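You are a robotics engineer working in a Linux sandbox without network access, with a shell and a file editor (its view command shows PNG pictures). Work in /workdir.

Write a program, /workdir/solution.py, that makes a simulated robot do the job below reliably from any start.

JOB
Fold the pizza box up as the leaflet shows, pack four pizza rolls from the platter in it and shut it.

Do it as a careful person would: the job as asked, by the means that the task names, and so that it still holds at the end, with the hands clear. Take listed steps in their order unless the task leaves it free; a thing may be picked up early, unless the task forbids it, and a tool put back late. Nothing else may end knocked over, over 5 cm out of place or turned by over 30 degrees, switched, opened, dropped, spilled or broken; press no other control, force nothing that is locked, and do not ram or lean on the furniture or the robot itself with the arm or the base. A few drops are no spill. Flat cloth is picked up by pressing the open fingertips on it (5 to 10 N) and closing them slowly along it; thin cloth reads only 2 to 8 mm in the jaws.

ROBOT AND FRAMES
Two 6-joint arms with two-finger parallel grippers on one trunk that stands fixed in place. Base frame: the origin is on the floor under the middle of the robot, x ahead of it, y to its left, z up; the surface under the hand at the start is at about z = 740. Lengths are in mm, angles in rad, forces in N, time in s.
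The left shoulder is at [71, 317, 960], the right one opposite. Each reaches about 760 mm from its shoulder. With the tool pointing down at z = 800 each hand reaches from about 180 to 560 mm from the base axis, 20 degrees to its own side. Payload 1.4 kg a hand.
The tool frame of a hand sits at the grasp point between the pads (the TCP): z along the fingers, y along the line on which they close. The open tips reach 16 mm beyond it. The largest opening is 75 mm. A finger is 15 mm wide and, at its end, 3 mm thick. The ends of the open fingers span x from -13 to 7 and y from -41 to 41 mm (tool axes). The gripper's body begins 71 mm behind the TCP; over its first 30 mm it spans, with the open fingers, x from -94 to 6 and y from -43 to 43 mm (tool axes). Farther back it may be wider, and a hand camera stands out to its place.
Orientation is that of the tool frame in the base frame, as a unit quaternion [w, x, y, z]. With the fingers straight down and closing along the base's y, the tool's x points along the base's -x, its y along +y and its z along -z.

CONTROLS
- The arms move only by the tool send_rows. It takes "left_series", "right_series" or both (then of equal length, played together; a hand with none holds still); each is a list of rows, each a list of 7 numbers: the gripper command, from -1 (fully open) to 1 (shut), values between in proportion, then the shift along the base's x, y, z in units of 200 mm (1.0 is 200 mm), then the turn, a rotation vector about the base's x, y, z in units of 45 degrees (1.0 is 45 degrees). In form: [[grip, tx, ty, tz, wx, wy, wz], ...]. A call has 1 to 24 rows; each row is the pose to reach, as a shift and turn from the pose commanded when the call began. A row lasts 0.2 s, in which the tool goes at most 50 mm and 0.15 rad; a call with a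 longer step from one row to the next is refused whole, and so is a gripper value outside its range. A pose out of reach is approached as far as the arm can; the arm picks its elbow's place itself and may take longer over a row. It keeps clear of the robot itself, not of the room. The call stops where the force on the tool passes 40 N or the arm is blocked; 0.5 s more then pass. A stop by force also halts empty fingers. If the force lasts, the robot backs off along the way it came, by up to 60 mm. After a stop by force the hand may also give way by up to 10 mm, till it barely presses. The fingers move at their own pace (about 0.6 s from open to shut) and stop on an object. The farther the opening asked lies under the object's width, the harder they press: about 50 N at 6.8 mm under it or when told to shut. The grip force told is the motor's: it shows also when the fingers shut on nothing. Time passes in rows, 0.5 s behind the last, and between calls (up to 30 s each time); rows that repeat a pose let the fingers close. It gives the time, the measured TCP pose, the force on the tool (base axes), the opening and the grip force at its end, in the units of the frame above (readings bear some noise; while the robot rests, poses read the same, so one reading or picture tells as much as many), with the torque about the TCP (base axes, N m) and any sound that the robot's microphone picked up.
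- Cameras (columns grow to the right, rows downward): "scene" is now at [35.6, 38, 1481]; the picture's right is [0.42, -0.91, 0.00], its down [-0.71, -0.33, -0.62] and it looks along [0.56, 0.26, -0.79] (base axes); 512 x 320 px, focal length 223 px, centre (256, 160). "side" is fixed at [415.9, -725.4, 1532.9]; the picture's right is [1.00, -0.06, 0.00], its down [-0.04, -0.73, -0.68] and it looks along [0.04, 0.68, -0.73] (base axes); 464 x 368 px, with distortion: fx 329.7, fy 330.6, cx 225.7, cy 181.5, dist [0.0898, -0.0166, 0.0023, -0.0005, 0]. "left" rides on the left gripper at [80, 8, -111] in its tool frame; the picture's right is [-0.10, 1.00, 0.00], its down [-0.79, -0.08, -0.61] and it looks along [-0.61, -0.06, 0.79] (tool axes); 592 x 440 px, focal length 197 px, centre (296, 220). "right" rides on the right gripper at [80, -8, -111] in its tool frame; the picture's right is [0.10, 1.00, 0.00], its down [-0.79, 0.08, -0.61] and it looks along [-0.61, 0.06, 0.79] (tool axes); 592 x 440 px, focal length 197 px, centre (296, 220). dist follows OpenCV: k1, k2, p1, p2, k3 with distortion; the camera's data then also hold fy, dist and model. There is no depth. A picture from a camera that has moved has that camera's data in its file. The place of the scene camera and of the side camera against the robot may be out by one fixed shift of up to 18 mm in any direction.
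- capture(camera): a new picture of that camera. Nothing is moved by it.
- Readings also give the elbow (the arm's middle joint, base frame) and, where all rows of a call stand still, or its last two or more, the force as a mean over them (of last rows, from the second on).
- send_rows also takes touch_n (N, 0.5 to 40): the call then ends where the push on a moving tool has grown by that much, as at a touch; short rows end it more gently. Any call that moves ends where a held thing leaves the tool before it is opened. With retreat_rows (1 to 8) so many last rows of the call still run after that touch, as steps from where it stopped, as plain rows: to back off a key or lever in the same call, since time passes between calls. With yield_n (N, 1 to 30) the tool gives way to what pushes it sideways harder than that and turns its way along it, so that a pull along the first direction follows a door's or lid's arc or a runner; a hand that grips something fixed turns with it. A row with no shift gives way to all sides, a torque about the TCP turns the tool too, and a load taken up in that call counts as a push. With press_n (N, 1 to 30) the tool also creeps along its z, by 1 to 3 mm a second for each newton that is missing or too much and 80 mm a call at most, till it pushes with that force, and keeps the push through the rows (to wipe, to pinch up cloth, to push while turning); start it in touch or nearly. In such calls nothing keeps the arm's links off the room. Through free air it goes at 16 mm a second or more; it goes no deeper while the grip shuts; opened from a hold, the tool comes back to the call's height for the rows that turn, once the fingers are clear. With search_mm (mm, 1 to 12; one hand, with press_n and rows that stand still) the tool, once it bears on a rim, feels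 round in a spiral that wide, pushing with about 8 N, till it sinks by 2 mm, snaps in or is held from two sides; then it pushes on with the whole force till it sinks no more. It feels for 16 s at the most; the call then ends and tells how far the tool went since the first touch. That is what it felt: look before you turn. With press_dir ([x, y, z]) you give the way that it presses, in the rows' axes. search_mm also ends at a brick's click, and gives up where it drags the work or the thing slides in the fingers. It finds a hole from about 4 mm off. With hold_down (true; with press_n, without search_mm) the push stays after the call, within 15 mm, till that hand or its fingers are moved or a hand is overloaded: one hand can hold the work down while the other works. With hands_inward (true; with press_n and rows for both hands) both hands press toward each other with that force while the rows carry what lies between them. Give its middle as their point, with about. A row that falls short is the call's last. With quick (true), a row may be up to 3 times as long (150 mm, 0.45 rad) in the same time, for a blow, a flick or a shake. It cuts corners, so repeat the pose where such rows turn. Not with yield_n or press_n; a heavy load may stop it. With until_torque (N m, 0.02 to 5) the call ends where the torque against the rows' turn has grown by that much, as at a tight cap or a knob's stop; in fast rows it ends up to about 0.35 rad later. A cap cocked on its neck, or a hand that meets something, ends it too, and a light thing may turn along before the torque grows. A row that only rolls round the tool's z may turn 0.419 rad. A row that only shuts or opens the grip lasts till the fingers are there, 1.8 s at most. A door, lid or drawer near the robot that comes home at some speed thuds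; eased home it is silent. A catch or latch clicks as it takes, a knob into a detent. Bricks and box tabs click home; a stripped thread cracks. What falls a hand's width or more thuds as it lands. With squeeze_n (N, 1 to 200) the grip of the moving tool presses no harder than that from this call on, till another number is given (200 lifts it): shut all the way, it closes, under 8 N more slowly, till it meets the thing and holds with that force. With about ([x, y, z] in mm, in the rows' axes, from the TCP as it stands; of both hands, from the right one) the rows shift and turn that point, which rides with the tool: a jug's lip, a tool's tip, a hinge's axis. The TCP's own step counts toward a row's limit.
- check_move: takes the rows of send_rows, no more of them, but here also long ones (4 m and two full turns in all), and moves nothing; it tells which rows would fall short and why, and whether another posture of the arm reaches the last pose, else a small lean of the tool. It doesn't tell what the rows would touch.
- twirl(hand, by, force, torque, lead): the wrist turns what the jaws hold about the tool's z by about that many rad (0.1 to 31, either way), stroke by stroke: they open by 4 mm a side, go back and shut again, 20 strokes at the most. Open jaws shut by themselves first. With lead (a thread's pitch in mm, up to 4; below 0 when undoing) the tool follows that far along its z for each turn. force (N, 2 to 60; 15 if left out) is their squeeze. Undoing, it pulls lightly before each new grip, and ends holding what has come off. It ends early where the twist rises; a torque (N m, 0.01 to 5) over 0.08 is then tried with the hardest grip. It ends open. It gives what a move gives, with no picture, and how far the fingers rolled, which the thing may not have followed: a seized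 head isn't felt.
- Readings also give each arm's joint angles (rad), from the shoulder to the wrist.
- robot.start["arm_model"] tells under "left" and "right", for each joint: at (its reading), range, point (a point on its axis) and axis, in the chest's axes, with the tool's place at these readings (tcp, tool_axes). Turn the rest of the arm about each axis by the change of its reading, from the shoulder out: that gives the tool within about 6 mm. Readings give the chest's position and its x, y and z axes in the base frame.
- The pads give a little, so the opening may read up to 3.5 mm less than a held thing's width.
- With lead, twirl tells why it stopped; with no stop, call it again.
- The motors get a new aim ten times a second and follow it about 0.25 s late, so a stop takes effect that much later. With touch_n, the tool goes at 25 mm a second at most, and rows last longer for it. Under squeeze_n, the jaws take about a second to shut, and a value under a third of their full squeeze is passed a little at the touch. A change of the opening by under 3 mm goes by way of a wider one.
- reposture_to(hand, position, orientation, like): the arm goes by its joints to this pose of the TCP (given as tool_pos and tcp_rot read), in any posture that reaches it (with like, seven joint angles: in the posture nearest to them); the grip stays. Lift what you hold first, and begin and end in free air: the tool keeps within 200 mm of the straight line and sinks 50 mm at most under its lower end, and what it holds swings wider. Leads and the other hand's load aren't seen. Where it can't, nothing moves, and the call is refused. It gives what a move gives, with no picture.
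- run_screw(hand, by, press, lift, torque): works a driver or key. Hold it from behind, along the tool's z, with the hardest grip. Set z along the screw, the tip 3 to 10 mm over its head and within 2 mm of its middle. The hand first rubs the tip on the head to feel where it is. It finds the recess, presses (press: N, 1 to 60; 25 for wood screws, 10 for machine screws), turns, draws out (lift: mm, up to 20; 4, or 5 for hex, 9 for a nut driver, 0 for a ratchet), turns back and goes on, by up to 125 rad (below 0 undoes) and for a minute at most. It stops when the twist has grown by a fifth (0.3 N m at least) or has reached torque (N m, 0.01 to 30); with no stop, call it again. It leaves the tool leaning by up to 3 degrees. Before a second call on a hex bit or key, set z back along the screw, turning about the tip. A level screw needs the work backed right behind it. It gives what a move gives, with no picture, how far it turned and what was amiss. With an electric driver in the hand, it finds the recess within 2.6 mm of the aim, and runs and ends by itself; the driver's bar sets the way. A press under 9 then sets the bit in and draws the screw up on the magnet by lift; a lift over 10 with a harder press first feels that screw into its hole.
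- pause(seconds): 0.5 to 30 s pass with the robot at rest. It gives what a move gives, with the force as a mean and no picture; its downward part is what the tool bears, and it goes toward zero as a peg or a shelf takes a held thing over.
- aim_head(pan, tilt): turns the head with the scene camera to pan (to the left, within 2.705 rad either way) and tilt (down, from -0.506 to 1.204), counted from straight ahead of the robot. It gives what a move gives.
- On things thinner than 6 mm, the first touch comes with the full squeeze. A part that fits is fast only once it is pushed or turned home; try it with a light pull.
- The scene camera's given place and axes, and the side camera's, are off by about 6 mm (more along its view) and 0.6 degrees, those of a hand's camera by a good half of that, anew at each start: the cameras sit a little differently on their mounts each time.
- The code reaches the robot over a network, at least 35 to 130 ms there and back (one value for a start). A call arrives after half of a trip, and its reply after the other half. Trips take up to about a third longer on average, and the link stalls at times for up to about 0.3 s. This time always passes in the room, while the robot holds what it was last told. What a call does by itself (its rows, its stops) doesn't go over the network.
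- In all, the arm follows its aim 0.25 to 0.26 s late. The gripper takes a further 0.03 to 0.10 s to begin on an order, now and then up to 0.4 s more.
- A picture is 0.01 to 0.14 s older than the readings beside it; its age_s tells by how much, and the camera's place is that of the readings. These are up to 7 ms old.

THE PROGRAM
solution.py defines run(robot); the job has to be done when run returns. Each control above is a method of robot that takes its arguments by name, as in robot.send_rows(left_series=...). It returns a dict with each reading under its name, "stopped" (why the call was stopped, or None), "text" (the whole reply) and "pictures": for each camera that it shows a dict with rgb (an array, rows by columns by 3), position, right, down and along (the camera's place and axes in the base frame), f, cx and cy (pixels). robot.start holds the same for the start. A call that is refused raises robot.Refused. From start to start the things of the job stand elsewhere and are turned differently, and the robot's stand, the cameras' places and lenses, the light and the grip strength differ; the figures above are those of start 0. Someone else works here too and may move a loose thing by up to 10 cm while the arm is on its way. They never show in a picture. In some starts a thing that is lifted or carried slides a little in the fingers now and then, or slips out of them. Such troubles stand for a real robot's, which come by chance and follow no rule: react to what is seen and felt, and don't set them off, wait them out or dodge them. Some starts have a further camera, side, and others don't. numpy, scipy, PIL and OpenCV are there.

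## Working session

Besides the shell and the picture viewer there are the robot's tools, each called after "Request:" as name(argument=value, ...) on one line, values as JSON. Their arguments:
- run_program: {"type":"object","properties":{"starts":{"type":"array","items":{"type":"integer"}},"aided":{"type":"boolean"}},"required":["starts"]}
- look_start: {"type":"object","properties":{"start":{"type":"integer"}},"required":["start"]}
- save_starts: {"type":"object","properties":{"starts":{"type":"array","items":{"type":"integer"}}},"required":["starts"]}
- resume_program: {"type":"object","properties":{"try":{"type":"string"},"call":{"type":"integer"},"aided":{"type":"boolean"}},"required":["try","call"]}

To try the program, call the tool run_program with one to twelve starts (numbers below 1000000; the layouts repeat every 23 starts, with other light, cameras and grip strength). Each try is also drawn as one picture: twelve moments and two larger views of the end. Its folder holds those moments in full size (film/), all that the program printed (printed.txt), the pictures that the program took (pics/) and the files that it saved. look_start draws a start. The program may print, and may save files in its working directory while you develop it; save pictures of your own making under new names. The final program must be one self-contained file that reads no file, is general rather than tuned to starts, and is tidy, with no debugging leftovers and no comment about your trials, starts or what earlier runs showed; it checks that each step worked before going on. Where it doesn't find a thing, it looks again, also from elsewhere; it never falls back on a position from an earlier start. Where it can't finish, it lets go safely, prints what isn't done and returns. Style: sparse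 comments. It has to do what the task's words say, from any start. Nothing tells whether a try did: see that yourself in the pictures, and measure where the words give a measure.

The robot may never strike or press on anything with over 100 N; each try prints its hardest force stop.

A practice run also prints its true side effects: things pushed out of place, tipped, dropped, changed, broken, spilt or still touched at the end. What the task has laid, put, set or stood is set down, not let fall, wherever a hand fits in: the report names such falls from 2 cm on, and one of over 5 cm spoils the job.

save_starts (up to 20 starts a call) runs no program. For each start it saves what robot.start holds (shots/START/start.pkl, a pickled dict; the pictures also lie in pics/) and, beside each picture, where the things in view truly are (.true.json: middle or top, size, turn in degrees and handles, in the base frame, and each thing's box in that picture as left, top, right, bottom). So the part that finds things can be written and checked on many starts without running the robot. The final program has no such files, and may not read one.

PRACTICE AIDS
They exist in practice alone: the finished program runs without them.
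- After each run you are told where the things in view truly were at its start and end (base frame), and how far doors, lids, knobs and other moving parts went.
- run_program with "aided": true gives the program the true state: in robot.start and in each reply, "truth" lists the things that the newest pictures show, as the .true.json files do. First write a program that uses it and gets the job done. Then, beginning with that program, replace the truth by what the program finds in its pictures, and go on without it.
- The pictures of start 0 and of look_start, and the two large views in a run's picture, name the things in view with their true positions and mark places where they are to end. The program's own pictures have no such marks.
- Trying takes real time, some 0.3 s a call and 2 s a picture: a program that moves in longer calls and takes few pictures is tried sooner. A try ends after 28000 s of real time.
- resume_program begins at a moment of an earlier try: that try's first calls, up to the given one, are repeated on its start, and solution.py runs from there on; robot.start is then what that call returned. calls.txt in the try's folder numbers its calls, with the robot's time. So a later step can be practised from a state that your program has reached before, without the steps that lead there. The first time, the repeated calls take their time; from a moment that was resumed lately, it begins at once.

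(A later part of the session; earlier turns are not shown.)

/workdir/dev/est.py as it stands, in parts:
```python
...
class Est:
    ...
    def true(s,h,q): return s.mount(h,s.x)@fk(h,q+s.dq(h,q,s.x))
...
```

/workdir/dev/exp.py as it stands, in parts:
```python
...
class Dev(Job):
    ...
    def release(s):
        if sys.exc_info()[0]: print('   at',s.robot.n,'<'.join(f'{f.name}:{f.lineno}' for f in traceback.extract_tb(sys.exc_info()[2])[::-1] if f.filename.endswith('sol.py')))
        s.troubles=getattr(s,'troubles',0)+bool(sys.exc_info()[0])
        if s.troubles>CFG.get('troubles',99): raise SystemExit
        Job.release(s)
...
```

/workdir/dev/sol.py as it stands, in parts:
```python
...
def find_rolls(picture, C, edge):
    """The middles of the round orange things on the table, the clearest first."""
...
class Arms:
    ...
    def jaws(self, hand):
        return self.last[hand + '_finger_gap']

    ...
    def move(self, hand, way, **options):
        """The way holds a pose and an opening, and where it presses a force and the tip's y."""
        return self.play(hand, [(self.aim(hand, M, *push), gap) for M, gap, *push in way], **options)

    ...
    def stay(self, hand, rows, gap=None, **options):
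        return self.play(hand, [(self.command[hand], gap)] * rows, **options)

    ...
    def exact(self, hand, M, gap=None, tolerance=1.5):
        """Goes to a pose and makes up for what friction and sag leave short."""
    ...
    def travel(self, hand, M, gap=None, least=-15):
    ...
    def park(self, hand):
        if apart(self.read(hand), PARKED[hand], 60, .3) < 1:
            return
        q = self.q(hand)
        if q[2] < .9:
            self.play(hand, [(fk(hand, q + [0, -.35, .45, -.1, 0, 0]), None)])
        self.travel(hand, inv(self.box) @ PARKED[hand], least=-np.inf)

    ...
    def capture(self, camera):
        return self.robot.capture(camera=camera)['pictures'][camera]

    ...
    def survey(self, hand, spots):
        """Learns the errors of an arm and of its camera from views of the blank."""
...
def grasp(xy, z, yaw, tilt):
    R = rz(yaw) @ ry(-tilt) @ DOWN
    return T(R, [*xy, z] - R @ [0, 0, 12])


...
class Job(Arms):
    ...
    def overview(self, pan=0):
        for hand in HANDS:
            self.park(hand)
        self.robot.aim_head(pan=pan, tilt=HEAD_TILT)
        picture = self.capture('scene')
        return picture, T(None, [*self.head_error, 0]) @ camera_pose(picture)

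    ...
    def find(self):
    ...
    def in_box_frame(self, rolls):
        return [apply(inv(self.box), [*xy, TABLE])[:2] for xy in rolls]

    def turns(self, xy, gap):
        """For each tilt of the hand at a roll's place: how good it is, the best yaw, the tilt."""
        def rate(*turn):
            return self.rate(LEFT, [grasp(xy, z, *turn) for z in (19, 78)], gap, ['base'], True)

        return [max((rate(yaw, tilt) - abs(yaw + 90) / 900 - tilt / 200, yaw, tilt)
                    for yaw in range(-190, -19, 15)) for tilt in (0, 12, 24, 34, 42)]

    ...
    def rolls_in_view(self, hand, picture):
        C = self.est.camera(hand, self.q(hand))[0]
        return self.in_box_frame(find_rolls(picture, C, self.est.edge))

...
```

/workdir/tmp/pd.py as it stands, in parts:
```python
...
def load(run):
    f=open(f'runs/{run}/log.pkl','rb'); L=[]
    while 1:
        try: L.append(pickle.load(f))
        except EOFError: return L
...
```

```bash
cd /workdir && cat > tmp/pf.py <<'E'
import sys; sys.path.insert(0,'tmp')
from pd import *
L=load('077_start91')
for k in (491,492,493,494,495):
    a,kw,r=L[k]; print(k,a,{x:(y if not x.endswith('series') else [round(z[0],3) for z in y]) for x,y in kw.items()}); print('   ',[l for l in r['text'].split('\n') if 'finger' in l and 'left' in l or not l.startswith(('left','right','chest','head'))])
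S={}
for p in sorted(glob.glob('shots/*/pics/*scene.true.json'))[:46]:
    import json
    d=json.load(open(p)); d=d if isinstance(d,list) else d.get('things',d)
    print(p.split('/')[1],[t['size'] for t in d if 'roll' in t['name']][:4])
E
python3 tmp/pf.py | head -40; grep -h "pick:1800" runs/077*/trace.txt | awk '{print $2}' | head -0; for r in runs/077*; do grep -h "pick:1799\|pick:1800\|pick:1801\|carry:1824" $r/trace.txt | grep -o " g[0-9.]*/[0-9]*" | tr -d '\n'; echo; done
```

```text
491 send_rows {'left_series': [-0.92, -0.92]}
    ['t: 785.7', 'left_finger_gap: 72.0', 'left_finger_force: 0.0', 'stops so far: 3, the hardest at 40 N']
492 send_rows {'left_series': [1.0], 'squeeze_n': 3}
    ['t: 787.9', 'left_finger_gap: 46.8', 'left_finger_force: 3.0', 'stops so far: 3, the hardest at 40 N']
493 send_rows {'left_series': [1.0, 1.0, 1.0, 1.0]}
    ['t: 790.0', 'left_finger_gap: 40.9', 'left_finger_force: 12.6', 'stops so far: 3, the hardest at 40 N']
494 send_rows {'left_series': [1.0, 1.0, 1.0]}
    ['t: 791.9', 'left_finger_gap: 35.0', 'left_finger_force: 14.6', 'stops so far: 3, the hardest at 40 N']
495 send_rows {'left_series': [1.0, 1.0, 1.0, 1.0, 1.0, 1.0, 1.0, 1.0, 1.0, 1.0, 1.0, 1.0, 1.0, 1.0, 1.0]}
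    ['t: 795.5', 'left_finger_gap: 35.8', 'left_finger_force: 6.5', 'stops so far: 3, the hardest at 40 N']
0 [[52.0, 51.0, 20.0], [52.0, 51.0, 20.0], [52.0, 51.0, 20.0], [52.0, 51.0, 20.0]]
1 [[52.0, 51.0, 20.0], [52.0, 51.0, 20.0], [52.0, 51.0, 20.0], [52.0, 51.0, 20.0]]
10 [[52.0, 51.0, 20.0], [52.0, 51.0, 20.0], [52.0, 51.0, 20.0], [52.0, 51.0, 20.0]]
11 [[52.0, 51.0, 20.0], [52.0, 51.0, 20.0], [52.0, 51.0, 20.0], [52.0, 51.0, 20.0]]
12 [[52.0, 51.0, 20.0], [52.0, 51.0, 20.0], [52.0, 51.0, 20.0], [52.0, 51.0, 20.0]]
13 [[52.0, 51.0, 20.0], [52.0, 51.0, 20.0], [52.0, 51.0, 20.0], [52.0, 51.0, 20.0]]
14 [[52.0, 51.0, 20.0], [52.0, 51.0, 20.0], [52.0, 51.0, 20.0], [52.0, 51.0, 20.0]]
15 [[52.0, 51.0, 20.0], [52.0, 51.0, 20.0], [52.0, 51.0, 20.0], [52.0, 51.0, 20.0]]
16 [[52.0, 51.0, 20.0], [52.0, 51.0, 20.0], [52.0, 51.0, 20.0], [52.0, 51.0, 20.0]]
17 [[52.0, 51.0, 20.0], [52.0, 51.0, 20.0], [52.0, 51.0, 20.0], [52.0, 51.0, 20.0]]
18 [[52.0, 51.0, 20.0], [52.0, 51.0, 20.0], [52.0, 51.0, 20.0], [52.0, 51.0, 20.0]]
19 [[52.0, 51.0, 20.0], [52.0, 51.0, 20.0], [52.0, 51.0, 20.0], [52.0, 51.0, 20.0]]
2 [[52.0, 51.0, 20.0], [52.0, 51.0, 20.0], [52.0, 51.0, 20.0], [52.0, 51.0, 20.0]]
20 [[52.0, 51.0, 20.0], [52.0, 51.0, 20.0], [52.0, 51.0, 20.0], [52.0, 51.0, 20.0]]
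21 [[52.0, 51.0, 20.0], [52.0, 51.0, 20.0], [52.0, 51.0, 20.0], [52.0, 51.0, 20.0]]
22 [[52.0, 51.0, 20.0], [52.0, 51.0, 20.0], [52.0, 51.0, 20.0], [52.0, 51.0, 20.0]]
3 [[52.0, 51.0, 20.0], [52.0, 51.0, 20.0], [52.0, 51.0, 20.0], [52.0, 51.0, 20.0]]
4 [[52.0, 51.0, 20.0], [52.0, 51.0, 20.0], [52.0, 51.0, 20.0], [52.0, 51.0, 20.0]]
5 [[52.0, 51.0, 20.0], [52.0, 51.0, 20.0], [52.0, 51.0, 20.0], [52.0, 51.0, 20.0]]
6 [[52.0, 51.0, 20.0], [52.0, 51.0, 20.0], [52.0, 51.0, 20.0], [52.0, 51.0, 20.0]]
7 [[52.0, 51.0, 20.0], [52.0, 51.0, 20.0], [52.0, 51.0, 20.0], [52.0, 51.0, 20.0]]
8 [[52.0, 51.0, 20.0], [52.0, 51.0, 20.0], [52.0, 51.0, 20.0], [52.0, 51.0, 20.0]]
9 [[52.0, 51.0, 20.0], [52.0, 51.0, 20.0], [52.0, 51.0, 20.0], [52.0, 51.0, 20.0]]
 g46.8/3 g42.5/5 g42.5/5 g42.5/5 g48.0/10 g45.2/3 g45.2/3 g45.2/3 g47.2/4 g43.0/5 g43.0/5 g43.0/5 g47.5/6 g42.5/4 g42.5/4 g42.5/5
 g46.9/4 g43.2/4 g43.2/4 g43.2/4 g46.5/10 g45.2/2 g45.2/2 g45.2/2 g45.5/5 g45.2/3 g45.2/3 g45.2/2 g47.2/6 g42.2/5 g42.2/5 g42.2/6
 g45.8/7 g44.9/3 g44.9/2 g44.9/2 g45.1/3 g44.9/3 g44.9/2 g44.9/2 g44.9/4 g44.4/3 g44.4/3 g44.4/2 g46.2/3 g46.0/2 g46.0/2 g46.0/2
 g47.7/6 g42.5/5 g42.5/5 g42.5/5 g46.6/6 g46.2/2 g46.2/2 g46.2/2 g46.2/8 g44.0/3 g44.0/3 g44.0/3 g47.4/8 g41.8/6 g41.8/5 g41.8/6
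 g46.9/3 g42.2/5 g42.5/5 g42.5/5 g47.3/4 g42.9/4 g42.2/5 g42.2/6 g46.9/3 g43.3/4 g43.3/5 g43.3/4 g47.7/9 g45.5/3 g45.3/3 g47.5/4 g43.8/5 g43.8/4 g43.6/4
 g45.0/3 g45.0/3 g45.0/2 g45.0/2 g46.8/6 g45.6/2 g45.6/2 g45.6/2 g46.5/5 g45.9/2 g45.9/2 g45.9/3 g45.0/4 g44.6/3 g44.6/2 g44.6/2
 g46.0/6 g45.2/2 g45.2/2 g45.2/3 g46.4/10 g44.8/2 g44.8/3 g44.8/3 g46.7/4 g42.9/4 g42.9/4 g42.9/4 g45.2/5 g45.2/2 g45.2/3 g45.2/2
 g46.2/2 g46.2/3 g46.2/2 g46.2/2 g47.1/4 g45.2/3 g45.2/3 g45.2/3 g45.4/4 g45.2/3 g45.2/4 g45.2/3 g46.4/10 g45.0/2 g45.0/2 g45.0/3
 g46.9/5 g46.2/2 g46.2/2 g46.2/2 g47.3/4 g43.6/4 g43.6/4 g43.6/4 g47.5/5 g42.9/4 g42.9/5 g42.9/5 g47.1/5 g40.3/16 g40.5/6 g40.5/6 g47.3/4 g42.9/5 g42.9/5 g46.9/4 g46.4/2 g46.4/2 g47.3/4 g42.5/5 g42.5/5 g42.5/6
 g47.2/3 g43.0/5 g43.0/5 g43.0/5 g47.0/5 g43.2/4 g43.1/4 g43.1/4 g46.8/3 g43.3/4 g43.3/4 g43.3/4 g46.4/10 g45.1/2 g45.1/3 g46.8/12 g45.0/3 g45.0/3 g45.0/3
 g46.1/6 g45.2/2 g45.2/2 g45.2/2 g46.9/4 g42.7/5 g42.7/5 g42.7/5 g45.7/3 g45.6/2 g45.6/2 g45.6/2 g47.3/6 g46.2/3 g46.2/2 g46.2/2
 g45.9/4 g45.6/2 g45.6/2 g45.6/2 g44.5/6 g43.7/4 g43.7/3 g43.7/4 g46.2/3 g45.9/2 g45.9/2 g45.9/2 g46.8/3 g40.9/13 g35.0/15 g35.8/7
```

```bash
cd /workdir && grep -n "ROLL_GAP =" tmp/src_before_ctx2/d_job.py tmp/src_before_ctx/d_job.py; for r in runs/075* runs/074*; do echo -n "$r "; grep -h " carry:[0-9]*<pack\|set_down:" $r/trace.txt | grep -v capture | grep -o " l[0-9]* \[.*\] g[0-9.]*/[0-9]*" | sed 's/\[.*\]//' | grep -v "g7\|g6\|g59\|g58" | tr -d '\n' | cut -c1-330; echo; done
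```

```text
tmp/src_before_ctx2/d_job.py:8:ROLL_GAP = 43  # a soft roll is held by this opening with about 5 N
runs/075_start46  l8  g39.0/27 l3  g43.4/1 l3  g43.4/1 l8  g43.3/1 l3  g43.3/1 l8  g43.3/1 l3  g43.4/1 l8  g43.3/2 l3  g43.3/1 l8  g46.4/0 l1  g44.5/9 l3  g43.0/2 l2  g43.1/1 l8  g43.4/0 l1  g43.0/1 l3  g43.0/1 l8  g43.0/2 l1  g43.0/1 l3  g43.0/1

runs/075_start48  l8  g46.0/0 l1  g43.7/3 l3  g43.7/3 l7  g43.7/4 l8  g43.7/4 l3  g43.7/4 l8  g43.3/4 l3  g43.3/4 l7  g43.3/4 l8  g43.3/4 l3  g43.3/3 l8  g43.3/1 l1  g45.6/4 l3  g42.9/2 l10  g42.9/1 l8  g46.0/0 l1  g42.9/1 l1  g42.9/1 l3  g42.9/1 l8  g46.4/1 l1  g41.0/2 l3  g42.9/0 l8  g42.6/2 l1  g42.6/3 l3  g42.6/3 l7  g42.6/3 l6  g42.6/3 l3  

runs/075_start49  l8  g43.0/0 l1  g43.2/1 l3  g43.2/1 l8  g43.0/2 l1  g43.2/2 l3  g43.0/1 l8  g45.9/0 l1  g42.4/1 l3  g42.5/1 l8  g43.4/0 l1  g47.8/0 l1  g42.9/3 l3  g42.6/2 l8  g42.6/2 l8  g42.6/2 l3  g42.6/2 l8  g45.6/0 l1  g42.6/1 l3  g42.6/1 l8  g45.6/0 l1  g42.8/1 l3  g42.8/1 l8  g43.0/2 l3  g42.8/1 l3  g42.8/1 l8  g45.8/0 l1  g42.9/1 l3  g

runs/075_start52  l8  g50.8/0 l1  g42.6/4 l3  g43.2/4 l9  g43.2/4 l8  g43.2/3 l3  g43.2/3 l8  g42.6/0 l1  g42.6/1 l3  g42.6/1 l8  g41.9/6 l3  g42.8/0 l8  g43.0/0 l1  g43.0/0 l3  g42.9/0 l8  g41.6/5 l3  g42.9/0 l8  g43.2/1 l3  g43.0/1 l8  g43.3/1 l3  g43.2/1 l3  g43.2/1 l8  g43.2/1 l3  g43.2/1 l8  g42.4/1 l3  g42.4/1 l8  g42.5/1 l3  g42.5/1 l8  g

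runs/075_start55  l8  g43.2/5 l3  g43.2/4 l7  g43.2/5 l8  g43.2/5 l3  g43.2/4 l8  g43.2/0 l1  g49.7/2 l3  g42.5/0 l8  g45.7/0 l1  g42.8/2 l3  g42.8/1 l8  g40.7/2 l1  g42.8/2 l3  g42.8/1 l8  g42.8/2 l1  g42.8/1 l3  g42.8/1 l8  g46.1/1 l1  g43.2/2 l3  g43.2/1 l8  g43.6/0 l1  g42.8/2 l3  g42.8/1 l8  g43.2/0 l1  g45.4/10 l3  g43.2/0 l2  g44.6/0 l8  

runs/075_start56 
runs/075_start57  l8  g46.2/0 l1  g50.5/0 l3  g44.3/5 l7  g42.2/0 l5  g42.2/0 l8  g43.4/4 l3  g43.4/4 l7  g43.4/4 l9  g43.4/4 l3  g43.4/4 l8  g43.4/5 l1  g44.0/3 l3  g43.7/4 l8  g43.7/4 l9  g43.7/4 l3  g43.7/4 l8  g46.2/0 l1  g41.5/5 l3  g43.4/4 l8  g43.4/4 l6  g43.4/4 l3  g43.4/4 l8  g44.6/6 l1  g43.4/3 l3  g43.7/3 l11  g43.7/3 l5  g43.7/4 l3  

runs/075_start59  l8  g42.9/5 l2  g42.9/4 l3  g42.9/4 l11  g42.9/4 l8  g42.9/5 l3  g42.9/4 l8  g46.2/0 l1  g43.6/4 l3  g43.6/4 l9  g43.6/4 l8  g43.6/4 l3  g43.6/4

runs/075_start62  l8  g43.4/0 l1  g42.8/1 l3  g42.8/1 l8  g42.8/2 l1  g42.8/1 l3  g42.8/1 l8  g42.5/1 l1  g42.5/1 l3  g42.5/1 l8  g42.8/0 l3  g43.1/1 l8  g45.6/0 l1  g42.8/1 l3  g42.8/2 l17  g42.8/2 l8  g42.8/2 l3  g42.8/2 l8  g43.1/4 l1  g43.1/4 l3  g43.1/4 l8  g43.1/3 l8  g43.1/4 l3  g43.1/4 l8  g52.7/0 l1  g45.3/3 l3  g45.9/0 l3  g41.9/0 l8  

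runs/075_start64  l8  g43.2/3 l1  g43.2/3 l3  g42.8/3 l9  g42.8/3 l8  g42.8/4 l3  g42.8/4

runs/075_start65  l8  g45.5/0 l1  g43.2/4 l3  g43.2/3 l5  g43.2/4 l8  g43.2/4 l3  g43.2/4

runs/075_start67  l8  g42.6/1 l1  g42.9/2 l3  g42.9/1 l8  g43.2/0 l1  g42.9/1 l3  g42.9/2 l8  g42.9/1 l8  g43.2/2 l3  g43.2/1 l3  g43.2/1 l8  g43.2/1 l3  g43.2/2 l8  g46.2/0 l1  g41.6/2 l3  g42.6/2 l5  g42.6/2 l8  g42.6/2 l3  g42.6/2 l8  g43.9/3 l3  g43.6/4 l9  g43.6/3 l8  g43.6/4 l3  g43.6/4 l8  g43.2/4 l1  g43.2/3 l3  g43.2/3 l11  g43.2/4 l6  

runs/074_start47  l1  g46.4/8 l4  g43.7/4 l3  g43.7/4 l11  g43.7/4 l8  g43.7/4 l3  g43.7/4 l1  g44.8/6 l4  g40.3/7 l3  g40.3/6 l7  g40.3/7 l8  g40.3/6 l3  g40.3/6 l1  g44.5/14 l4  g42.2/6 l3  g42.2/5 l10  g42.2/6 l6  g42.2/5 l3  g42.2/6 l1  g45.6/6 l4  g40.7/6 l3  g40.7/6 l10  g40.7/5 l7  g40.7/5 l3  g40.7/6

runs/074_start51  l1  g44.6/5 l4  g41.2/6 l3  g41.2/6 l7  g41.2/6 l8  g41.2/6 l3  g41.2/6 l1  g46.0/2 l4  g42.9/5 l3  g42.9/5 l8  g42.9/5 l8  g42.9/5 l3  g42.9/5 l1  g45.6/4 l4  g37.1/11 l3  g34.1/8 l9  g33.9/7 l6  g33.9/8 l3  g33.9/8 l1  g46.1/11 l4  g40.6/7 l3  g40.6/7 l8  g40.6/7 l6  g40.6/6 l3  g40.6/7

runs/074_start53  l1  g45.3/6 l4  g40.8/7 l3  g40.8/7 l8  g40.8/8 l8  g40.8/7 l3  g40.8/7 l1  g45.3/6 l4  g41.7/6 l3  g41.7/6 l9  g41.7/6 l8  g41.7/6 l3  g41.7/6 l1  g44.1/6 l4  g39.9/6 l3  g39.9/6 l10  g39.9/6 l6  g39.9/6 l3  g39.9/6 l1  g46.8/2 l4  g40.2/6 l3  g40.2/5 l12  g40.2/5 l5  g40.2/5 l3  g40.2/5

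runs/074_start54  l1  g43.0/13 l4  g41.6/6 l3  g41.6/6 l13  g41.6/6 l8  g41.6/6 l3  g41.6/6 l1  g45.8/4 l4  g41.6/6 l3  g41.6/6 l7  g41.6/6 l8  g41.6/6 l3  g41.6/7 l1  g45.8/3 l4  g38.9/7 l3  g38.9/6 l9  g38.9/7 l6  g38.9/7 l3  g38.9/6 l1  g47.8/2 l4  g41.2/6 l3  g41.2/5 l10  g41.2/6 l6  g41.2/6 l3  g41.2/6

runs/074_start56 
runs/074_start59 
runs/074_start61  l1  g46.9/11 l4  g39.6/7 l3  g39.6/7 l7  g39.6/7 l9  g39.6/7 l3  g39.6/7 l1  g46.5/10 l4  g41.3/7 l3  g41.3/7 l9  g41.3/7 l8  g41.3/7 l3  g41.3/6 l1  g44.3/4 l4  g39.8/7 l3  g39.8/7 l9  g39.8/7 l7  g39.8/7 l3  g39.8/7 l1  g45.9/11 l4  g40.3/6 l3  g40.3/5 l11  g40.3/5 l6  g40.3/5 l3  g40.3/6

runs/074_start65 
```

```bash
cd /workdir && cat > dev/x_roll.py <<'E'
s.find()
s.park(RIGHT)
s.survey(LEFT, [(100, 10, 60, 15), (110, 30, 90, 25), (150, 0, 60, 35)])
s.park(LEFT)
rolls=find_rolls(*s.overview(0), s.est.edge)
if len(rolls)<4: rolls=find_rolls(*s.overview(.45), s.est.edge)
places=s.in_box_frame(rolls); order=np.argsort([norm(p) for p in places]); off=int(abs(s.est.x[0]))%4
for i,k in enumerate(order):
    V='ABCE'[(i+off)%4]; roll=places[k]; s.rolls=rolls[:k]+rolls[k+1:]
    sc,*turn=max(s.turns(roll,72))
    print('ROLL',np.int_(rolls[k]),V,turn,round(sc,2))
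    if sc<-9: continue
    try:
      for rep in range(4):
        s.travel(LEFT, grasp(roll, 85, *turn), 72)
        r=next((xy for xy in s.rolls_in_view(LEFT, s.capture(LEFT)) if norm(xy - roll) < 30), None) if rep==0 else roll
        if r is None: print('  unseen'); break
        roll=r
        s.exact(LEFT, grasp(roll, 42, *turn), 72, 2)
        s.to(LEFT, grasp(roll, 13, *turn), step=15)
        out=[f'z{s.tip(LEFT)[2]:.0f}']; t=[s.last['t']]
        def g(tag='',out=out,t=t):
            out.append(f"{tag}{s.jaws(LEFT)}/{s.last['left_finger_force']:.0f}({s.last['t']-t[0]:.1f})"); t[0]=s.last['t']
        if V in 'AB':
            s.stay(LEFT, 1, 0, squeeze_n=3); g()
            if V=='A': s.stay(LEFT,1,43,squeeze_n=200); g('P')
            elif s.jaws(LEFT)>46: s.stay(LEFT,1,s.jaws(LEFT)-4); g('P')
        else:
            for gap in ((55,51,47,43) if V=='C' else (52,43)):
                s.stay(LEFT,1,gap,squeeze_n=200); g()
        s.stay(LEFT, 1); g('|')
        s.to(LEFT, grasp(roll, 45, *turn), step=15); g()
        s.move(LEFT,[(grasp(roll+[-70,50], 45, *turn),None),(grasp(roll, 45, *turn),None)],step=30); g()
        s.exact(LEFT, grasp(roll, 36, *turn), None, 2)
        s.to(LEFT, grasp(roll, 13, *turn), step=12)
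        s.stay(LEFT, 3, 60, squeeze_n=200)
        s.to(LEFT, grasp(roll, 85, *turn))
        print('  ',V,*out)
    except Stuck as e: print('  stuck',e)
s.release()
E
dev/cfg code=x_roll.py dump=0
```

```text
(no output)
```

Request:
run_program(starts=[46,47,54,59,62,65,91,52])

```text
start 46: the program ran to its end; ended at 319 s after 269 calls; force stops 0; side effects: pizza roll1 broken; pizza roll3 broken; pizza roll4 broken; picture: runs/078_start46/film.png
truly, at the start (base frame, mm): pizza box middle [451.0, -81.0, 741.0], turned -172.0 degrees; pizza roll middle [540.0, 298.0, 754.0], turned 57.0 degrees; pizza box inside top [451.0, -82.0, 743.0], turned -172.0 degrees; pizza roll middle [577.0, 384.0, 754.0], turned -143.0 degrees; pizza roll middle [461.0, 332.0, 754.0], turned -23.0 degrees; pizza roll middle [498.0, 418.0, 754.0], turned 137.0 degrees; pizza box right front ear middle [320.0, 26.0, 741.0], turned to -0.0 degrees (shut 90.0, open 0.0); pizza box right side middle [336.0, -96.0, 741.0], turned to 0.0 degrees (shut 90.0, open 0.0); pizza box front wall middle [435.0, 39.0, 741.0], turned to -0.0 degrees (shut 90.0, open 0.0); pizza box wall top middle [432.0, 66.0, 741.0], turned to -0.0 degrees (shut 90.0, open 0.0); platter middle [519.0, 358.0, 745.0], turned -23.0 degrees; pizza box inner wall middle [428.0, 93.0, 741.0], turned to 0.0 degrees (shut 90.0, open 0.0); pizza box right back ear middle [352.0, -215.0, 741.0], turned to 0.0 degrees (shut 90.0, open 0.0); pizza box back wall middle [467.0, -200.0, 741.0], turned to -0.0 degrees (shut 90.0, open 0.0); pizza box left front ear middle [550.0, 56.0, 741.0], turned to -0.0 degrees (shut 90.0, open 0.0); pizza box left side middle [566.0, -65.0, 741.0], turned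 to 0.0 degrees (shut 90.0, open 0.0)
truly, at the end (base frame, mm): pizza box middle [451.0, -81.0, 741.0], turned -172.0 degrees; pizza roll middle [540.0, 297.0, 754.0], turned 52.0 degrees; pizza box inside top [451.0, -82.0, 743.0], turned -172.0 degrees; pizza roll middle [467.0, 332.0, 754.0], turned -23.0 degrees; pizza roll middle [578.0, 384.0, 754.0], turned -142.0 degrees; pizza roll middle [501.0, 417.0, 754.0], turned 138.0 degrees; pizza box right lid wing middle [377.0, -332.0, 741.0], turned to 0.0 degrees (shut 90.0, open 0.0); pizza box lid flap middle [496.0, -425.0, 741.0], turned to 0.0 degrees (shut 90.0, open 0.0); pizza box lid middle [482.0, -315.0, 741.0], turned to 0.0 degrees (shut 90.0, open 0.0); platter middle [519.0, 358.0, 745.0], turned -23.0 degrees
truly, parts that move: pizza box right front ear turns from 90 (shut) to 0 (open) degrees: -0 at the start, -0 to -0 on the way, -0 at the end; pizza box right side turns from 90 (shut) to 0 (open) degrees: 0 at the start, 0 to 0 on the way, 0 at the end; pizza box front wall turns from 90 (shut) to 0 (open) degrees: -0 at the start, -0 to -0 on the way, -0 at the end; pizza box wall top turns from 90 (shut) to 0 (open) degrees: -0 at the start, -0 to -0 on the way, -0 at the end; pizza box inner wall turns from 90 (shut) to 0 (open) degrees: 0 at the start, 0 to 0 on the way, 0 at the end; pizza box right back ear turns from 90 (shut) to 0 (open) degrees: 0 at the start, 0 to 0 on the way, 0 at the end; pizza box back wall turns from 90 (shut) to 0 (open) degrees: -0 at the start, -0 to -0 on the way, -0 at the end; pizza box left front ear turns from 90 (shut) to 0 (open) degrees: -0 at the start, -0 to -0 on the way, -0 at the end

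start 47: the program ran to its end; ended at 356 s after 279 calls; force stops 0; side effects: pizza roll3 broken; picture: runs/078_start47/film.png
truly, at the start (base frame, mm): pizza box middle [354.0, -84.0, 741.0], turned -179.0 degrees; pizza roll middle [319.0, 268.0, 754.0], turned 167.0 degrees; pizza box inside top [354.0, -86.0, 743.0], turned -179.0 degrees; pizza roll middle [405.0, 278.0, 754.0], turned -113.0 degrees; pizza roll middle [331.0, 175.0, 754.0], turned 7.0 degrees; pizza roll middle [416.0, 185.0, 754.0], turned 87.0 degrees; platter middle [368.0, 226.0, 745.0], turned 7.0 degrees; pizza box right side middle [238.0, -86.0, 741.0], turned to 0.0 degrees (shut 90.0, open 0.0); pizza box right front ear middle [237.0, 37.0, 741.0], turned to -0.0 degrees (shut 90.0, open 0.0); pizza box front wall middle [352.0, 37.0, 741.0], turned to -0.0 degrees (shut 90.0, open 0.0); pizza box wall top middle [352.0, 64.0, 741.0], turned to -0.0 degrees (shut 90.0, open 0.0); pizza box inner wall middle [352.0, 91.0, 741.0], turned to 0.0 degrees (shut 90.0, open 0.0); pizza box right back ear middle [240.0, -206.0, 741.0], turned to 0.0 degrees (shut 90.0, open 0.0); pizza box back wall middle [355.0, -205.0, 741.0], turned to -0.0 degrees (shut 90.0, open 0.0); pizza box left side middle [469.0, -83.0, 741.0], turned to 0.0 degrees (shut 90.0, open 0.0); pizza box left front ear middle [468.0, 40.0, 741.0], turned to -0.0 degrees (shut 90.0, open 0.0)
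truly, at the end (base frame, mm): pizza box middle [354.0, -84.0, 741.0], turned -179.0 degrees; pizza roll middle [332.0, 174.0, 754.0], turned 5.0 degrees; pizza box inside top [354.0, -86.0, 743.0], turned -179.0 degrees; pizza roll middle [417.0, 184.0, 754.0], turned 83.0 degrees; pizza roll middle [319.0, 268.0, 754.0], turned 166.0 degrees; pizza roll middle [402.0, 279.0, 754.0], turned -113.0 degrees; pizza box lid flap middle [358.0, -431.0, 741.0], turned to 0.0 degrees (shut 90.0, open 0.0); pizza box right lid wing middle [251.0, -325.0, 741.0], turned to 0.0 degrees (shut 90.0, open 0.0); pizza box lid middle [357.0, -320.0, 741.0], turned to 0.0 degrees (shut 90.0, open 0.0); pizza box left lid wing middle [462.0, -322.0, 741.0], turned to 0.0 degrees (shut 90.0, open 0.0)
truly, parts that move: pizza box right side turns from 90 (shut) to 0 (open) degrees: 0 at the start, 0 to 0 on the way, 0 at the end; pizza box right front ear turns from 90 (shut) to 0 (open) degrees: -0 at the start, -0 to -0 on the way, -0 at the end; pizza box front wall turns from 90 (shut) to 0 (open) degrees: -0 at the start, -0 to -0 on the way, -0 at the end; pizza box wall top turns from 90 (shut) to 0 (open) degrees: -0 at the start, -0 to -0 on the way, -0 at the end; pizza box inner wall turns from 90 (shut) to 0 (open) degrees: 0 at the start, 0 to 0 on the way, 0 at the end; pizza box right back ear turns from 90 (shut) to 0 (open) degrees: 0 at the start, 0 to 0 on the way, 0 at the end; pizza box back wall turns from 90 (shut) to 0 (open) degrees: -0 at the start, -0 to -0 on the way, -0 at the end; pizza box left side turns from 90 (shut) to 0 (open) degrees: 0 at the start, 0 to 0 on the way, 0 at the end

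start 54: the program ran to its end; ended at 312 s after 256 calls; force stops 0; side effects: pizza roll1 broken; pizza roll3 broken; pizza roll4 broken; pizza roll was let fall 3 cm into its place; picture: runs/078_start54/film.png
truly, at the start (base frame, mm): pizza box middle [403.0, -276.0, 741.0], turned -142.0 degrees; pizza roll middle [357.0, 193.0, 754.0], turned -39.0 degrees; pizza box inside top [404.0, -277.0, 743.0], turned -142.0 degrees; pizza roll middle [398.0, 268.0, 754.0], turned -119.0 degrees; pizza roll middle [481.0, 222.0, 754.0], turned 41.0 degrees; pizza roll middle [439.0, 147.0, 754.0], turned 121.0 degrees; pizza box front wall middle [329.0, -180.0, 741.0], turned to -0.0 degrees (shut 90.0, open 0.0); pizza box wall top middle [312.0, -158.0, 741.0], turned to -0.0 degrees (shut 90.0, open 0.0); pizza box inner wall middle [295.0, -137.0, 741.0], turned to 0.0 degrees (shut 90.0, open 0.0); pizza box left front ear middle [419.0, -108.0, 741.0], turned to -0.0 degrees (shut 90.0, open 0.0); pizza box left side middle [494.0, -205.0, 741.0], turned to 0.0 degrees (shut 90.0, open 0.0); pizza box right front ear middle [236.0, -249.0, 741.0], turned to -0.0 degrees (shut 90.0, open 0.0); pizza box right side middle [311.0, -346.0, 741.0], turned to 0.0 degrees (shut 90.0, open 0.0); pizza box back wall middle [476.0, -371.0, 741.0], turned to -0.0 degrees (shut 90.0, open 0.0); pizza box left back ear middle [567.0, -300.0, 741.0], turned to 0.0 degrees (shut 90.0, open 0.0); pizza box right back ear middle [385.0, -441.0, 741.0], turned to 0.0 degrees (shut 90.0, open 0.0)
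truly, at the end (base frame, mm): pizza box middle [403.0, -276.0, 741.0], turned -142.0 degrees; pizza roll middle [441.0, 149.0, 754.0], turned 125.0 degrees; pizza box inside top [404.0, -277.0, 743.0], turned -142.0 degrees; pizza roll middle [359.0, 193.0, 754.0], turned -40.0 degrees; pizza roll middle [478.0, 229.0, 754.0], turned 41.0 degrees; pizza roll middle [400.0, 270.0, 754.0], turned -120.0 degrees; pizza box right back ear middle [385.0, -441.0, 741.0], turned to 0.0 degrees (shut 90.0, open 0.0); pizza box right lid wing middle [465.0, -530.0, 741.0], turned to 0.0 degrees (shut 90.0, open 0.0); pizza box right side middle [311.0, -346.0, 741.0], turned to 0.0 degrees (shut 90.0, open 0.0); pizza box back wall middle [476.0, -371.0, 741.0], turned to -0.0 degrees (shut 90.0, open 0.0); pizza box right front ear middle [236.0, -249.0, 741.0], turned to -0.0 degrees (shut 90.0, open 0.0); pizza box lid middle [547.0, -463.0, 741.0], turned to 0.0 degrees (shut 90.0, open 0.0)
truly, parts that move: pizza box front wall turns from 90 (shut) to 0 (open) degrees: -0 at the start, -0 to -0 on the way, -0 at the end; pizza box wall top turns from 90 (shut) to 0 (open) degrees: -0 at the start, -0 to -0 on the way, -0 at the end; pizza box inner wall turns from 90 (shut) to 0 (open) degrees: 0 at the start, 0 to 0 on the way, 0 at the end; pizza box left front ear turns from 90 (shut) to 0 (open) degrees: -0 at the start, -0 to -0 on the way, -0 at the end; pizza box left side turns from 90 (shut) to 0 (open) degrees: 0 at the start, 0 to 0 on the way, 0 at the end; pizza box right front ear turns from 90 (shut) to 0 (open) degrees: -0 at the start, -0 to -0 on the way, -0 at the end; pizza box right side turns from 90 (shut) to 0 (open) degrees: 0 at the start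, 0 to 0 on the way, 0 at the end; pizza box back wall turns from 90 (shut) to 0 (open) degrees: -0 at the start, -0 to -0 on the way, -0 at the end

start 59: the program ran to its end; ended at 354 s after 287 calls; force stops 0; side effects: pizza roll1 broken; pizza roll2 broken; pizza roll3 broken; pizza roll4 broken; picture: runs/078_start59/film.png
truly, at the start (base frame, mm): pizza box middle [450.0, -240.0, 741.0], turned 159.0 degrees; pizza roll middle [552.0, 173.0, 754.0], turned -51.0 degrees; pizza box inside top [449.0, -242.0, 743.0], turned 159.0 degrees; pizza roll middle [626.0, 232.0, 754.0], turned 109.0 degrees; pizza roll middle [606.0, 106.0, 754.0], turned 29.0 degrees; pizza roll middle [680.0, 165.0, 754.0], turned -171.0 degrees; pizza box right front ear middle [385.0, -85.0, 741.0], turned to -0.0 degrees (shut 90.0, open 0.0); pizza box right side middle [341.0, -199.0, 741.0], turned to 0.0 degrees (shut 90.0, open 0.0); pizza box front wall middle [493.0, -127.0, 741.0], turned to -0.0 degrees (shut 90.0, open 0.0); pizza box wall top middle [502.0, -102.0, 741.0], turned to -0.0 degrees (shut 90.0, open 0.0); pizza box inner wall middle [512.0, -77.0, 741.0], turned to 0.0 degrees (shut 90.0, open 0.0); pizza box right back ear middle [299.0, -312.0, 741.0], turned to 0.0 degrees (shut 90.0, open 0.0); pizza box back wall middle [407.0, -353.0, 741.0], turned to -0.0 degrees (shut 90.0, open 0.0); platter middle [616.0, 169.0, 745.0], turned -51.0 degrees; pizza box left front ear middle [601.0, -167.0, 741.0], turned to -0.0 degrees (shut 90.0, open 0.0); pizza box left side middle [558.0, -281.0, 741.0], turned to 0.0 degrees (shut 90.0, open 0.0)
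truly, at the end (base frame, mm): pizza box middle [450.0, -240.0, 741.0], turned 159.0 degrees; pizza roll middle [614.0, 102.0, 754.0], turned 30.0 degrees; pizza box inside top [449.0, -242.0, 743.0], turned 159.0 degrees; pizza roll middle [557.0, 173.0, 754.0], turned -45.0 degrees; pizza roll middle [682.0, 165.0, 754.0], turned -170.0 degrees; pizza roll middle [629.0, 231.0, 754.0], turned 110.0 degrees; pizza box lid flap middle [326.0, -565.0, 741.0], turned to 0.0 degrees (shut 90.0, open 0.0); pizza box right lid wing middle [265.0, -426.0, 741.0], turned to 0.0 degrees (shut 90.0, open 0.0); pizza box lid middle [365.0, -461.0, 741.0], turned to 0.0 degrees (shut 90.0, open 0.0); pizza box left lid wing middle [463.0, -502.0, 741.0], turned to 0.0 degrees (shut 90.0, open 0.0); pizza box right back ear middle [299.0, -312.0, 741.0], turned to 0.0 degrees (shut 90.0, open 0.0); pizza box back wall middle [407.0, -353.0, 741.0], turned to -0.0 degrees (shut 90.0, open 0.0); pizza box left back ear middle [515.0, -394.0, 741.0], turned to 0.0 degrees (shut 90.0, open 0.0)
truly, parts that move: pizza box right front ear turns from 90 (shut) to 0 (open) degrees: -0 at the start, -0 to -0 on the way, -0 at the end; pizza box right side turns from 90 (shut) to 0 (open) degrees: 0 at the start, 0 to 0 on the way, 0 at the end; pizza box front wall turns from 90 (shut) to 0 (open) degrees: -0 at the start, -0 to -0 on the way, -0 at the end; pizza box wall top turns from 90 (shut) to 0 (open) degrees: -0 at the start, -0 to -0 on the way, -0 at the end; pizza box inner wall turns from 90 (shut) to 0 (open) degrees: 0 at the start, 0 to 0 on the way, 0 at the end; pizza box right back ear turns from 90 (shut) to 0 (open) degrees: 0 at the start, 0 to 0 on the way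, 0 at the end; pizza box back wall turns from 90 (shut) to 0 (open) degrees: -0 at the start, -0 to -0 on the way, -0 at the end; pizza box left front ear turns from 90 (shut) to 0 (open) degrees: -0 at the start, -0 to -0 on the way, -0 at the end

start 62: the program ran to its end; ended at 310 s after 265 calls; force stops 0; side effects: none; picture: runs/078_start62/film.png
truly, at the start (base frame, mm): pizza box middle [450.0, -257.0, 741.0], turned -169.0 degrees; pizza roll middle [366.0, 204.0, 754.0], turned -19.0 degrees; pizza box inside top [450.0, -259.0, 743.0], turned -169.0 degrees; pizza roll middle [383.0, 119.0, 754.0], turned -99.0 degrees; pizza roll middle [475.0, 138.0, 754.0], turned 101.0 degrees; pizza roll middle [458.0, 222.0, 754.0], turned -179.0 degrees; pizza box right front ear middle [313.0, -159.0, 741.0], turned to -0.0 degrees (shut 90.0, open 0.0); pizza box inner wall middle [417.0, -85.0, 741.0], turned to 0.0 degrees (shut 90.0, open 0.0); pizza box wall top middle [422.0, -112.0, 741.0], turned to -0.0 degrees (shut 90.0, open 0.0); pizza box front wall middle [427.0, -139.0, 741.0], turned to -0.0 degrees (shut 90.0, open 0.0); pizza box right side middle [336.0, -279.0, 741.0], turned to 0.0 degrees (shut 90.0, open 0.0); pizza box left front ear middle [540.0, -115.0, 741.0], turned to -0.0 degrees (shut 90.0, open 0.0); pizza box left side middle [563.0, -236.0, 741.0], turned to 0.0 degrees (shut 90.0, open 0.0); pizza box right back ear middle [359.0, -397.0, 741.0], turned to 0.0 degrees (shut 90.0, open 0.0); platter middle [420.0, 171.0, 745.0], turned 101.0 degrees; pizza box back wall middle [473.0, -376.0, 741.0], turned to -0.0 degrees (shut 90.0, open 0.0)
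truly, at the end (base frame, mm): pizza box middle [450.0, -257.0, 741.0], turned -169.0 degrees; pizza roll middle [385.0, 118.0, 754.0], turned -98.0 degrees; pizza box inside top [450.0, -259.0, 743.0], turned -169.0 degrees; pizza roll middle [479.0, 138.0, 754.0], turned 101.0 degrees; pizza roll middle [368.0, 204.0, 754.0], turned -10.0 degrees; pizza roll middle [460.0, 223.0, 754.0], turned -179.0 degrees; pizza box right lid wing middle [391.0, -513.0, 741.0], turned to 0.0 degrees (shut 90.0, open 0.0); pizza box right back ear middle [359.0, -397.0, 741.0], turned to 0.0 degrees (shut 90.0, open 0.0); pizza box lid flap middle [515.0, -598.0, 741.0], turned to 0.0 degrees (shut 90.0, open 0.0); pizza box lid middle [494.0, -489.0, 741.0], turned to 0.0 degrees (shut 90.0, open 0.0); pizza box back wall middle [473.0, -376.0, 741.0], turned to -0.0 degrees (shut 90.0, open 0.0); pizza box right side middle [336.0, -279.0, 741.0], turned to 0.0 degrees (shut 90.0, open 0.0)
truly, parts that move: pizza box right front ear turns from 90 (shut) to 0 (open) degrees: -0 at the start, -0 to -0 on the way, -0 at the end; pizza box inner wall turns from 90 (shut) to 0 (open) degrees: 0 at the start, 0 to 0 on the way, 0 at the end; pizza box wall top turns from 90 (shut) to 0 (open) degrees: -0 at the start, -0 to -0 on the way, -0 at the end; pizza box front wall turns from 90 (shut) to 0 (open) degrees: -0 at the start, -0 to -0 on the way, -0 at the end; pizza box right side turns from 90 (shut) to 0 (open) degrees: 0 at the start, 0 to 0 on the way, 0 at the end; pizza box left front ear turns from 90 (shut) to 0 (open) degrees: -0 at the start, -0 to -0 on the way, -0 at the end; pizza box left side turns from 90 (shut) to 0 (open) degrees: 0 at the start, 0 to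 0 on the way, 0 at the end; pizza box right back ear turns from 90 (shut) to 0 (open) degrees: 0 at the start, 0 to 0 on the way, 0 at the end

start 65: the program ran to its end; ended at 347 s after 265 calls; force stops 0; side effects: pizza roll1 broken; pizza roll2 broken; pizza roll3 broken; pizza roll was let fall 3 cm into its place; picture: runs/078_start65/film.png
truly, at the start (base frame, mm): pizza box middle [418.0, -198.0, 741.0], turned -147.0 degrees; pizza roll middle [524.0, 163.0, 754.0], turned 146.0 degrees; pizza box inside top [419.0, -200.0, 743.0], turned -147.0 degrees; pizza roll middle [453.0, 211.0, 754.0], turned -134.0 degrees; pizza roll middle [400.0, 132.0, 754.0], turned 26.0 degrees; pizza roll middle [472.0, 85.0, 754.0], turned -54.0 degrees; pizza box front wall middle [352.0, -97.0, 741.0], turned to -0.0 degrees (shut 90.0, open 0.0); pizza box wall top middle [338.0, -74.0, 741.0], turned to -0.0 degrees (shut 90.0, open 0.0); pizza box inner wall middle [323.0, -52.0, 741.0], turned to 0.0 degrees (shut 90.0, open 0.0); pizza box right front ear middle [255.0, -159.0, 741.0], turned to -0.0 degrees (shut 90.0, open 0.0); platter middle [462.0, 148.0, 745.0], turned 146.0 degrees; pizza box right side middle [321.0, -261.0, 741.0], turned to 0.0 degrees (shut 90.0, open 0.0); pizza box left front ear middle [448.0, -33.0, 741.0], turned to -0.0 degrees (shut 90.0, open 0.0); pizza box left side middle [515.0, -135.0, 741.0], turned to 0.0 degrees (shut 90.0, open 0.0); pizza box back wall middle [484.0, -300.0, 741.0], turned to -0.0 degrees (shut 90.0, open 0.0); pizza box right back ear middle [387.0, -362.0, 741.0], turned to 0.0 degrees (shut 90.0, open 0.0)
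truly, at the end (base frame, mm): pizza box middle [418.0, -198.0, 741.0], turned -147.0 degrees; pizza roll middle [478.0, 85.0, 754.0], turned -55.0 degrees; pizza box inside top [419.0, -200.0, 743.0], turned -147.0 degrees; pizza roll middle [402.0, 136.0, 754.0], turned 24.0 degrees; pizza roll middle [524.0, 159.0, 754.0], turned 141.0 degrees; pizza roll middle [453.0, 213.0, 754.0], turned -131.0 degrees; pizza box right lid wing middle [460.0, -457.0, 741.0], turned to 0.0 degrees (shut 90.0, open 0.0); pizza box right back ear middle [387.0, -362.0, 741.0], turned to 0.0 degrees (shut 90.0, open 0.0); pizza box right side middle [321.0, -261.0, 741.0], turned to 0.0 degrees (shut 90.0, open 0.0)
truly, parts that move: pizza box front wall turns from 90 (shut) to 0 (open) degrees: -0 at the start, -0 to -0 on the way, -0 at the end; pizza box wall top turns from 90 (shut) to 0 (open) degrees: -0 at the start, -0 to -0 on the way, -0 at the end; pizza box inner wall turns from 90 (shut) to 0 (open) degrees: 0 at the start, 0 to 0 on the way, 0 at the end; pizza box right front ear turns from 90 (shut) to 0 (open) degrees: -0 at the start, -0 to -0 on the way, -0 at the end; pizza box right side turns from 90 (shut) to 0 (open) degrees: 0 at the start, 0 to 0 on the way, 0 at the end; pizza box left front ear turns from 90 (shut) to 0 (open) degrees: -0 at the start, -0 to -0 on the way, -0 at the end; pizza box left side turns from 90 (shut) to 0 (open) degrees: 0 at the start, 0 to 0 on the way, 0 at the end; pizza box back wall turns from 90 (shut) to 0 (open) degrees: -0 at the start, -0 to -0 on the way, -0 at the end

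start 91: the program ran to its end; ended at 332 s after 265 calls; force stops 0; side effects: pizza roll1 broken; pizza roll2 broken; pizza roll3 broken; pizza roll4 broken; picture: runs/078_start91/film.png
truly, at the start (base frame, mm): pizza box middle [445.0, -63.0, 741.0], turned 179.0 degrees; pizza roll middle [505.0, 269.0, 754.0], turned 85.0 degrees; pizza box inside top [445.0, -65.0, 743.0], turned 179.0 degrees; pizza roll middle [583.0, 305.0, 754.0], turned 5.0 degrees; pizza roll middle [466.0, 355.0, 754.0], turned -75.0 degrees; pizza roll middle [544.0, 390.0, 754.0], turned -155.0 degrees; pizza box right side middle [329.0, -62.0, 741.0], turned to 0.0 degrees (shut 90.0, open 0.0); pizza box right front ear middle [331.0, 61.0, 741.0], turned to -0.0 degrees (shut 90.0, open 0.0); pizza box front wall middle [446.0, 58.0, 741.0], turned to -0.0 degrees (shut 90.0, open 0.0); pizza box right back ear middle [328.0, -182.0, 741.0], turned to 0.0 degrees (shut 90.0, open 0.0); pizza box wall top middle [447.0, 85.0, 741.0], turned to -0.0 degrees (shut 90.0, open 0.0); pizza box inner wall middle [447.0, 112.0, 741.0], turned to 0.0 degrees (shut 90.0, open 0.0); pizza box back wall middle [443.0, -184.0, 741.0], turned to -0.0 degrees (shut 90.0, open 0.0); pizza box left side middle [561.0, -65.0, 741.0], turned to 0.0 degrees (shut 90.0, open 0.0); pizza box left front ear middle [562.0, 58.0, 741.0], turned to -0.0 degrees (shut 90.0, open 0.0); pizza box right lid wing middle [336.0, -301.0, 741.0], turned to 0.0 degrees (shut 90.0, open 0.0)
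truly, at the end (base frame, mm): pizza box middle [445.0, -63.0, 741.0], turned 179.0 degrees; pizza roll middle [507.0, 269.0, 754.0], turned 82.0 degrees; pizza box inside top [445.0, -65.0, 743.0], turned 179.0 degrees; pizza roll middle [586.0, 305.0, 754.0], turned 4.0 degrees; pizza roll middle [467.0, 354.0, 754.0], turned -73.0 degrees; pizza roll middle [546.0, 391.0, 754.0], turned -156.0 degrees; pizza box lid flap middle [441.0, -410.0, 741.0], turned to 0.0 degrees (shut 90.0, open 0.0); pizza box right lid wing middle [336.0, -301.0, 741.0], turned to 0.0 degrees (shut 90.0, open 0.0); pizza box lid middle [442.0, -299.0, 741.0], turned to 0.0 degrees (shut 90.0, open 0.0)
truly, parts that move: pizza box right side turns from 90 (shut) to 0 (open) degrees: 0 at the start, 0 to 0 on the way, 0 at the end; pizza box right front ear turns from 90 (shut) to 0 (open) degrees: -0 at the start, -0 to -0 on the way, -0 at the end; pizza box front wall turns from 90 (shut) to 0 (open) degrees: -0 at the start, -0 to -0 on the way, -0 at the end; pizza box right back ear turns from 90 (shut) to 0 (open) degrees: 0 at the start, 0 to 0 on the way, 0 at the end; pizza box wall top turns from 90 (shut) to 0 (open) degrees: -0 at the start, -0 to -0 on the way, -0 at the end; pizza box inner wall turns from 90 (shut) to 0 (open) degrees: 0 at the start, 0 to 0 on the way, 0 at the end; pizza box back wall turns from 90 (shut) to 0 (open) degrees: -0 at the start, -0 to -0 on the way, -0 at the end; pizza box left side turns from 90 (shut) to 0 (open) degrees: 0 at the start, 0 to 0 on the way, 0 at the end

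start 52: the program ran to its end; ended at 361 s after 290 calls; force stops 0; side effects: pizza roll2 broken; pizza roll3 broken; picture: runs/078_start52/film.png
truly, at the start (base frame, mm): pizza box middle [448.0, -66.0, 741.0], turned -161.0 degrees; pizza roll middle [640.0, 217.0, 754.0], turned 108.0 degrees; pizza box inside top [449.0, -68.0, 743.0], turned -161.0 degrees; pizza roll middle [596.0, 300.0, 754.0], turned -92.0 degrees; pizza roll middle [564.0, 176.0, 754.0], turned 28.0 degrees; pizza roll middle [520.0, 260.0, 754.0], turned -172.0 degrees; pizza box right front ear middle [299.0, 13.0, 741.0], turned to -0.0 degrees (shut 90.0, open 0.0); pizza box right side middle [338.0, -103.0, 741.0], turned to 0.0 degrees (shut 90.0, open 0.0); pizza box front wall middle [409.0, 48.0, 741.0], turned to -0.0 degrees (shut 90.0, open 0.0); pizza box wall top middle [401.0, 74.0, 741.0], turned to -0.0 degrees (shut 90.0, open 0.0); pizza box inner wall middle [392.0, 100.0, 741.0], turned to 0.0 degrees (shut 90.0, open 0.0); pizza box right back ear middle [377.0, -217.0, 741.0], turned to 0.0 degrees (shut 90.0, open 0.0); pizza box back wall middle [487.0, -180.0, 741.0], turned to -0.0 degrees (shut 90.0, open 0.0); pizza box left front ear middle [518.0, 87.0, 741.0], turned to -0.0 degrees (shut 90.0, open 0.0); pizza box left side middle [558.0, -29.0, 741.0], turned to 0.0 degrees (shut 90.0, open 0.0); pizza box right lid wing middle [424.0, -327.0, 741.0], turned to 0.0 degrees (shut 90.0, open 0.0)
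truly, at the end (base frame, mm): pizza box middle [448.0, -66.0, 741.0], turned -161.0 degrees; pizza roll middle [567.0, 179.0, 754.0], turned 35.0 degrees; pizza box inside top [449.0, -68.0, 743.0], turned -161.0 degrees; pizza roll middle [520.0, 263.0, 754.0], turned -177.0 degrees; pizza roll middle [643.0, 218.0, 754.0], turned 101.0 degrees; pizza roll middle [597.0, 301.0, 754.0], turned -92.0 degrees; pizza box right lid wing middle [424.0, -327.0, 741.0], turned to 0.0 degrees (shut 90.0, open 0.0)
truly, parts that move: pizza box right front ear turns from 90 (shut) to 0 (open) degrees: -0 at the start, -0 to -0 on the way, -0 at the end; pizza box right side turns from 90 (shut) to 0 (open) degrees: 0 at the start, 0 to 0 on the way, 0 at the end; pizza box front wall turns from 90 (shut) to 0 (open) degrees: -0 at the start, -0 to -0 on the way, -0 at the end; pizza box wall top turns from 90 (shut) to 0 (open) degrees: -0 at the start, -0 to -0 on the way, -0 at the end; pizza box inner wall turns from 90 (shut) to 0 (open) degrees: 0 at the start, 0 to 0 on the way, 0 at the end; pizza box right back ear turns from 90 (shut) to 0 (open) degrees: 0 at the start, 0 to 0 on the way, 0 at the end; pizza box back wall turns from 90 (shut) to 0 (open) degrees: -0 at the start, -0 to -0 on the way, -0 at the end; pizza box left front ear turns from 90 (shut) to 0 (open) degrees: -0 at the start, -0 to -0 on the way, -0 at the end
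```

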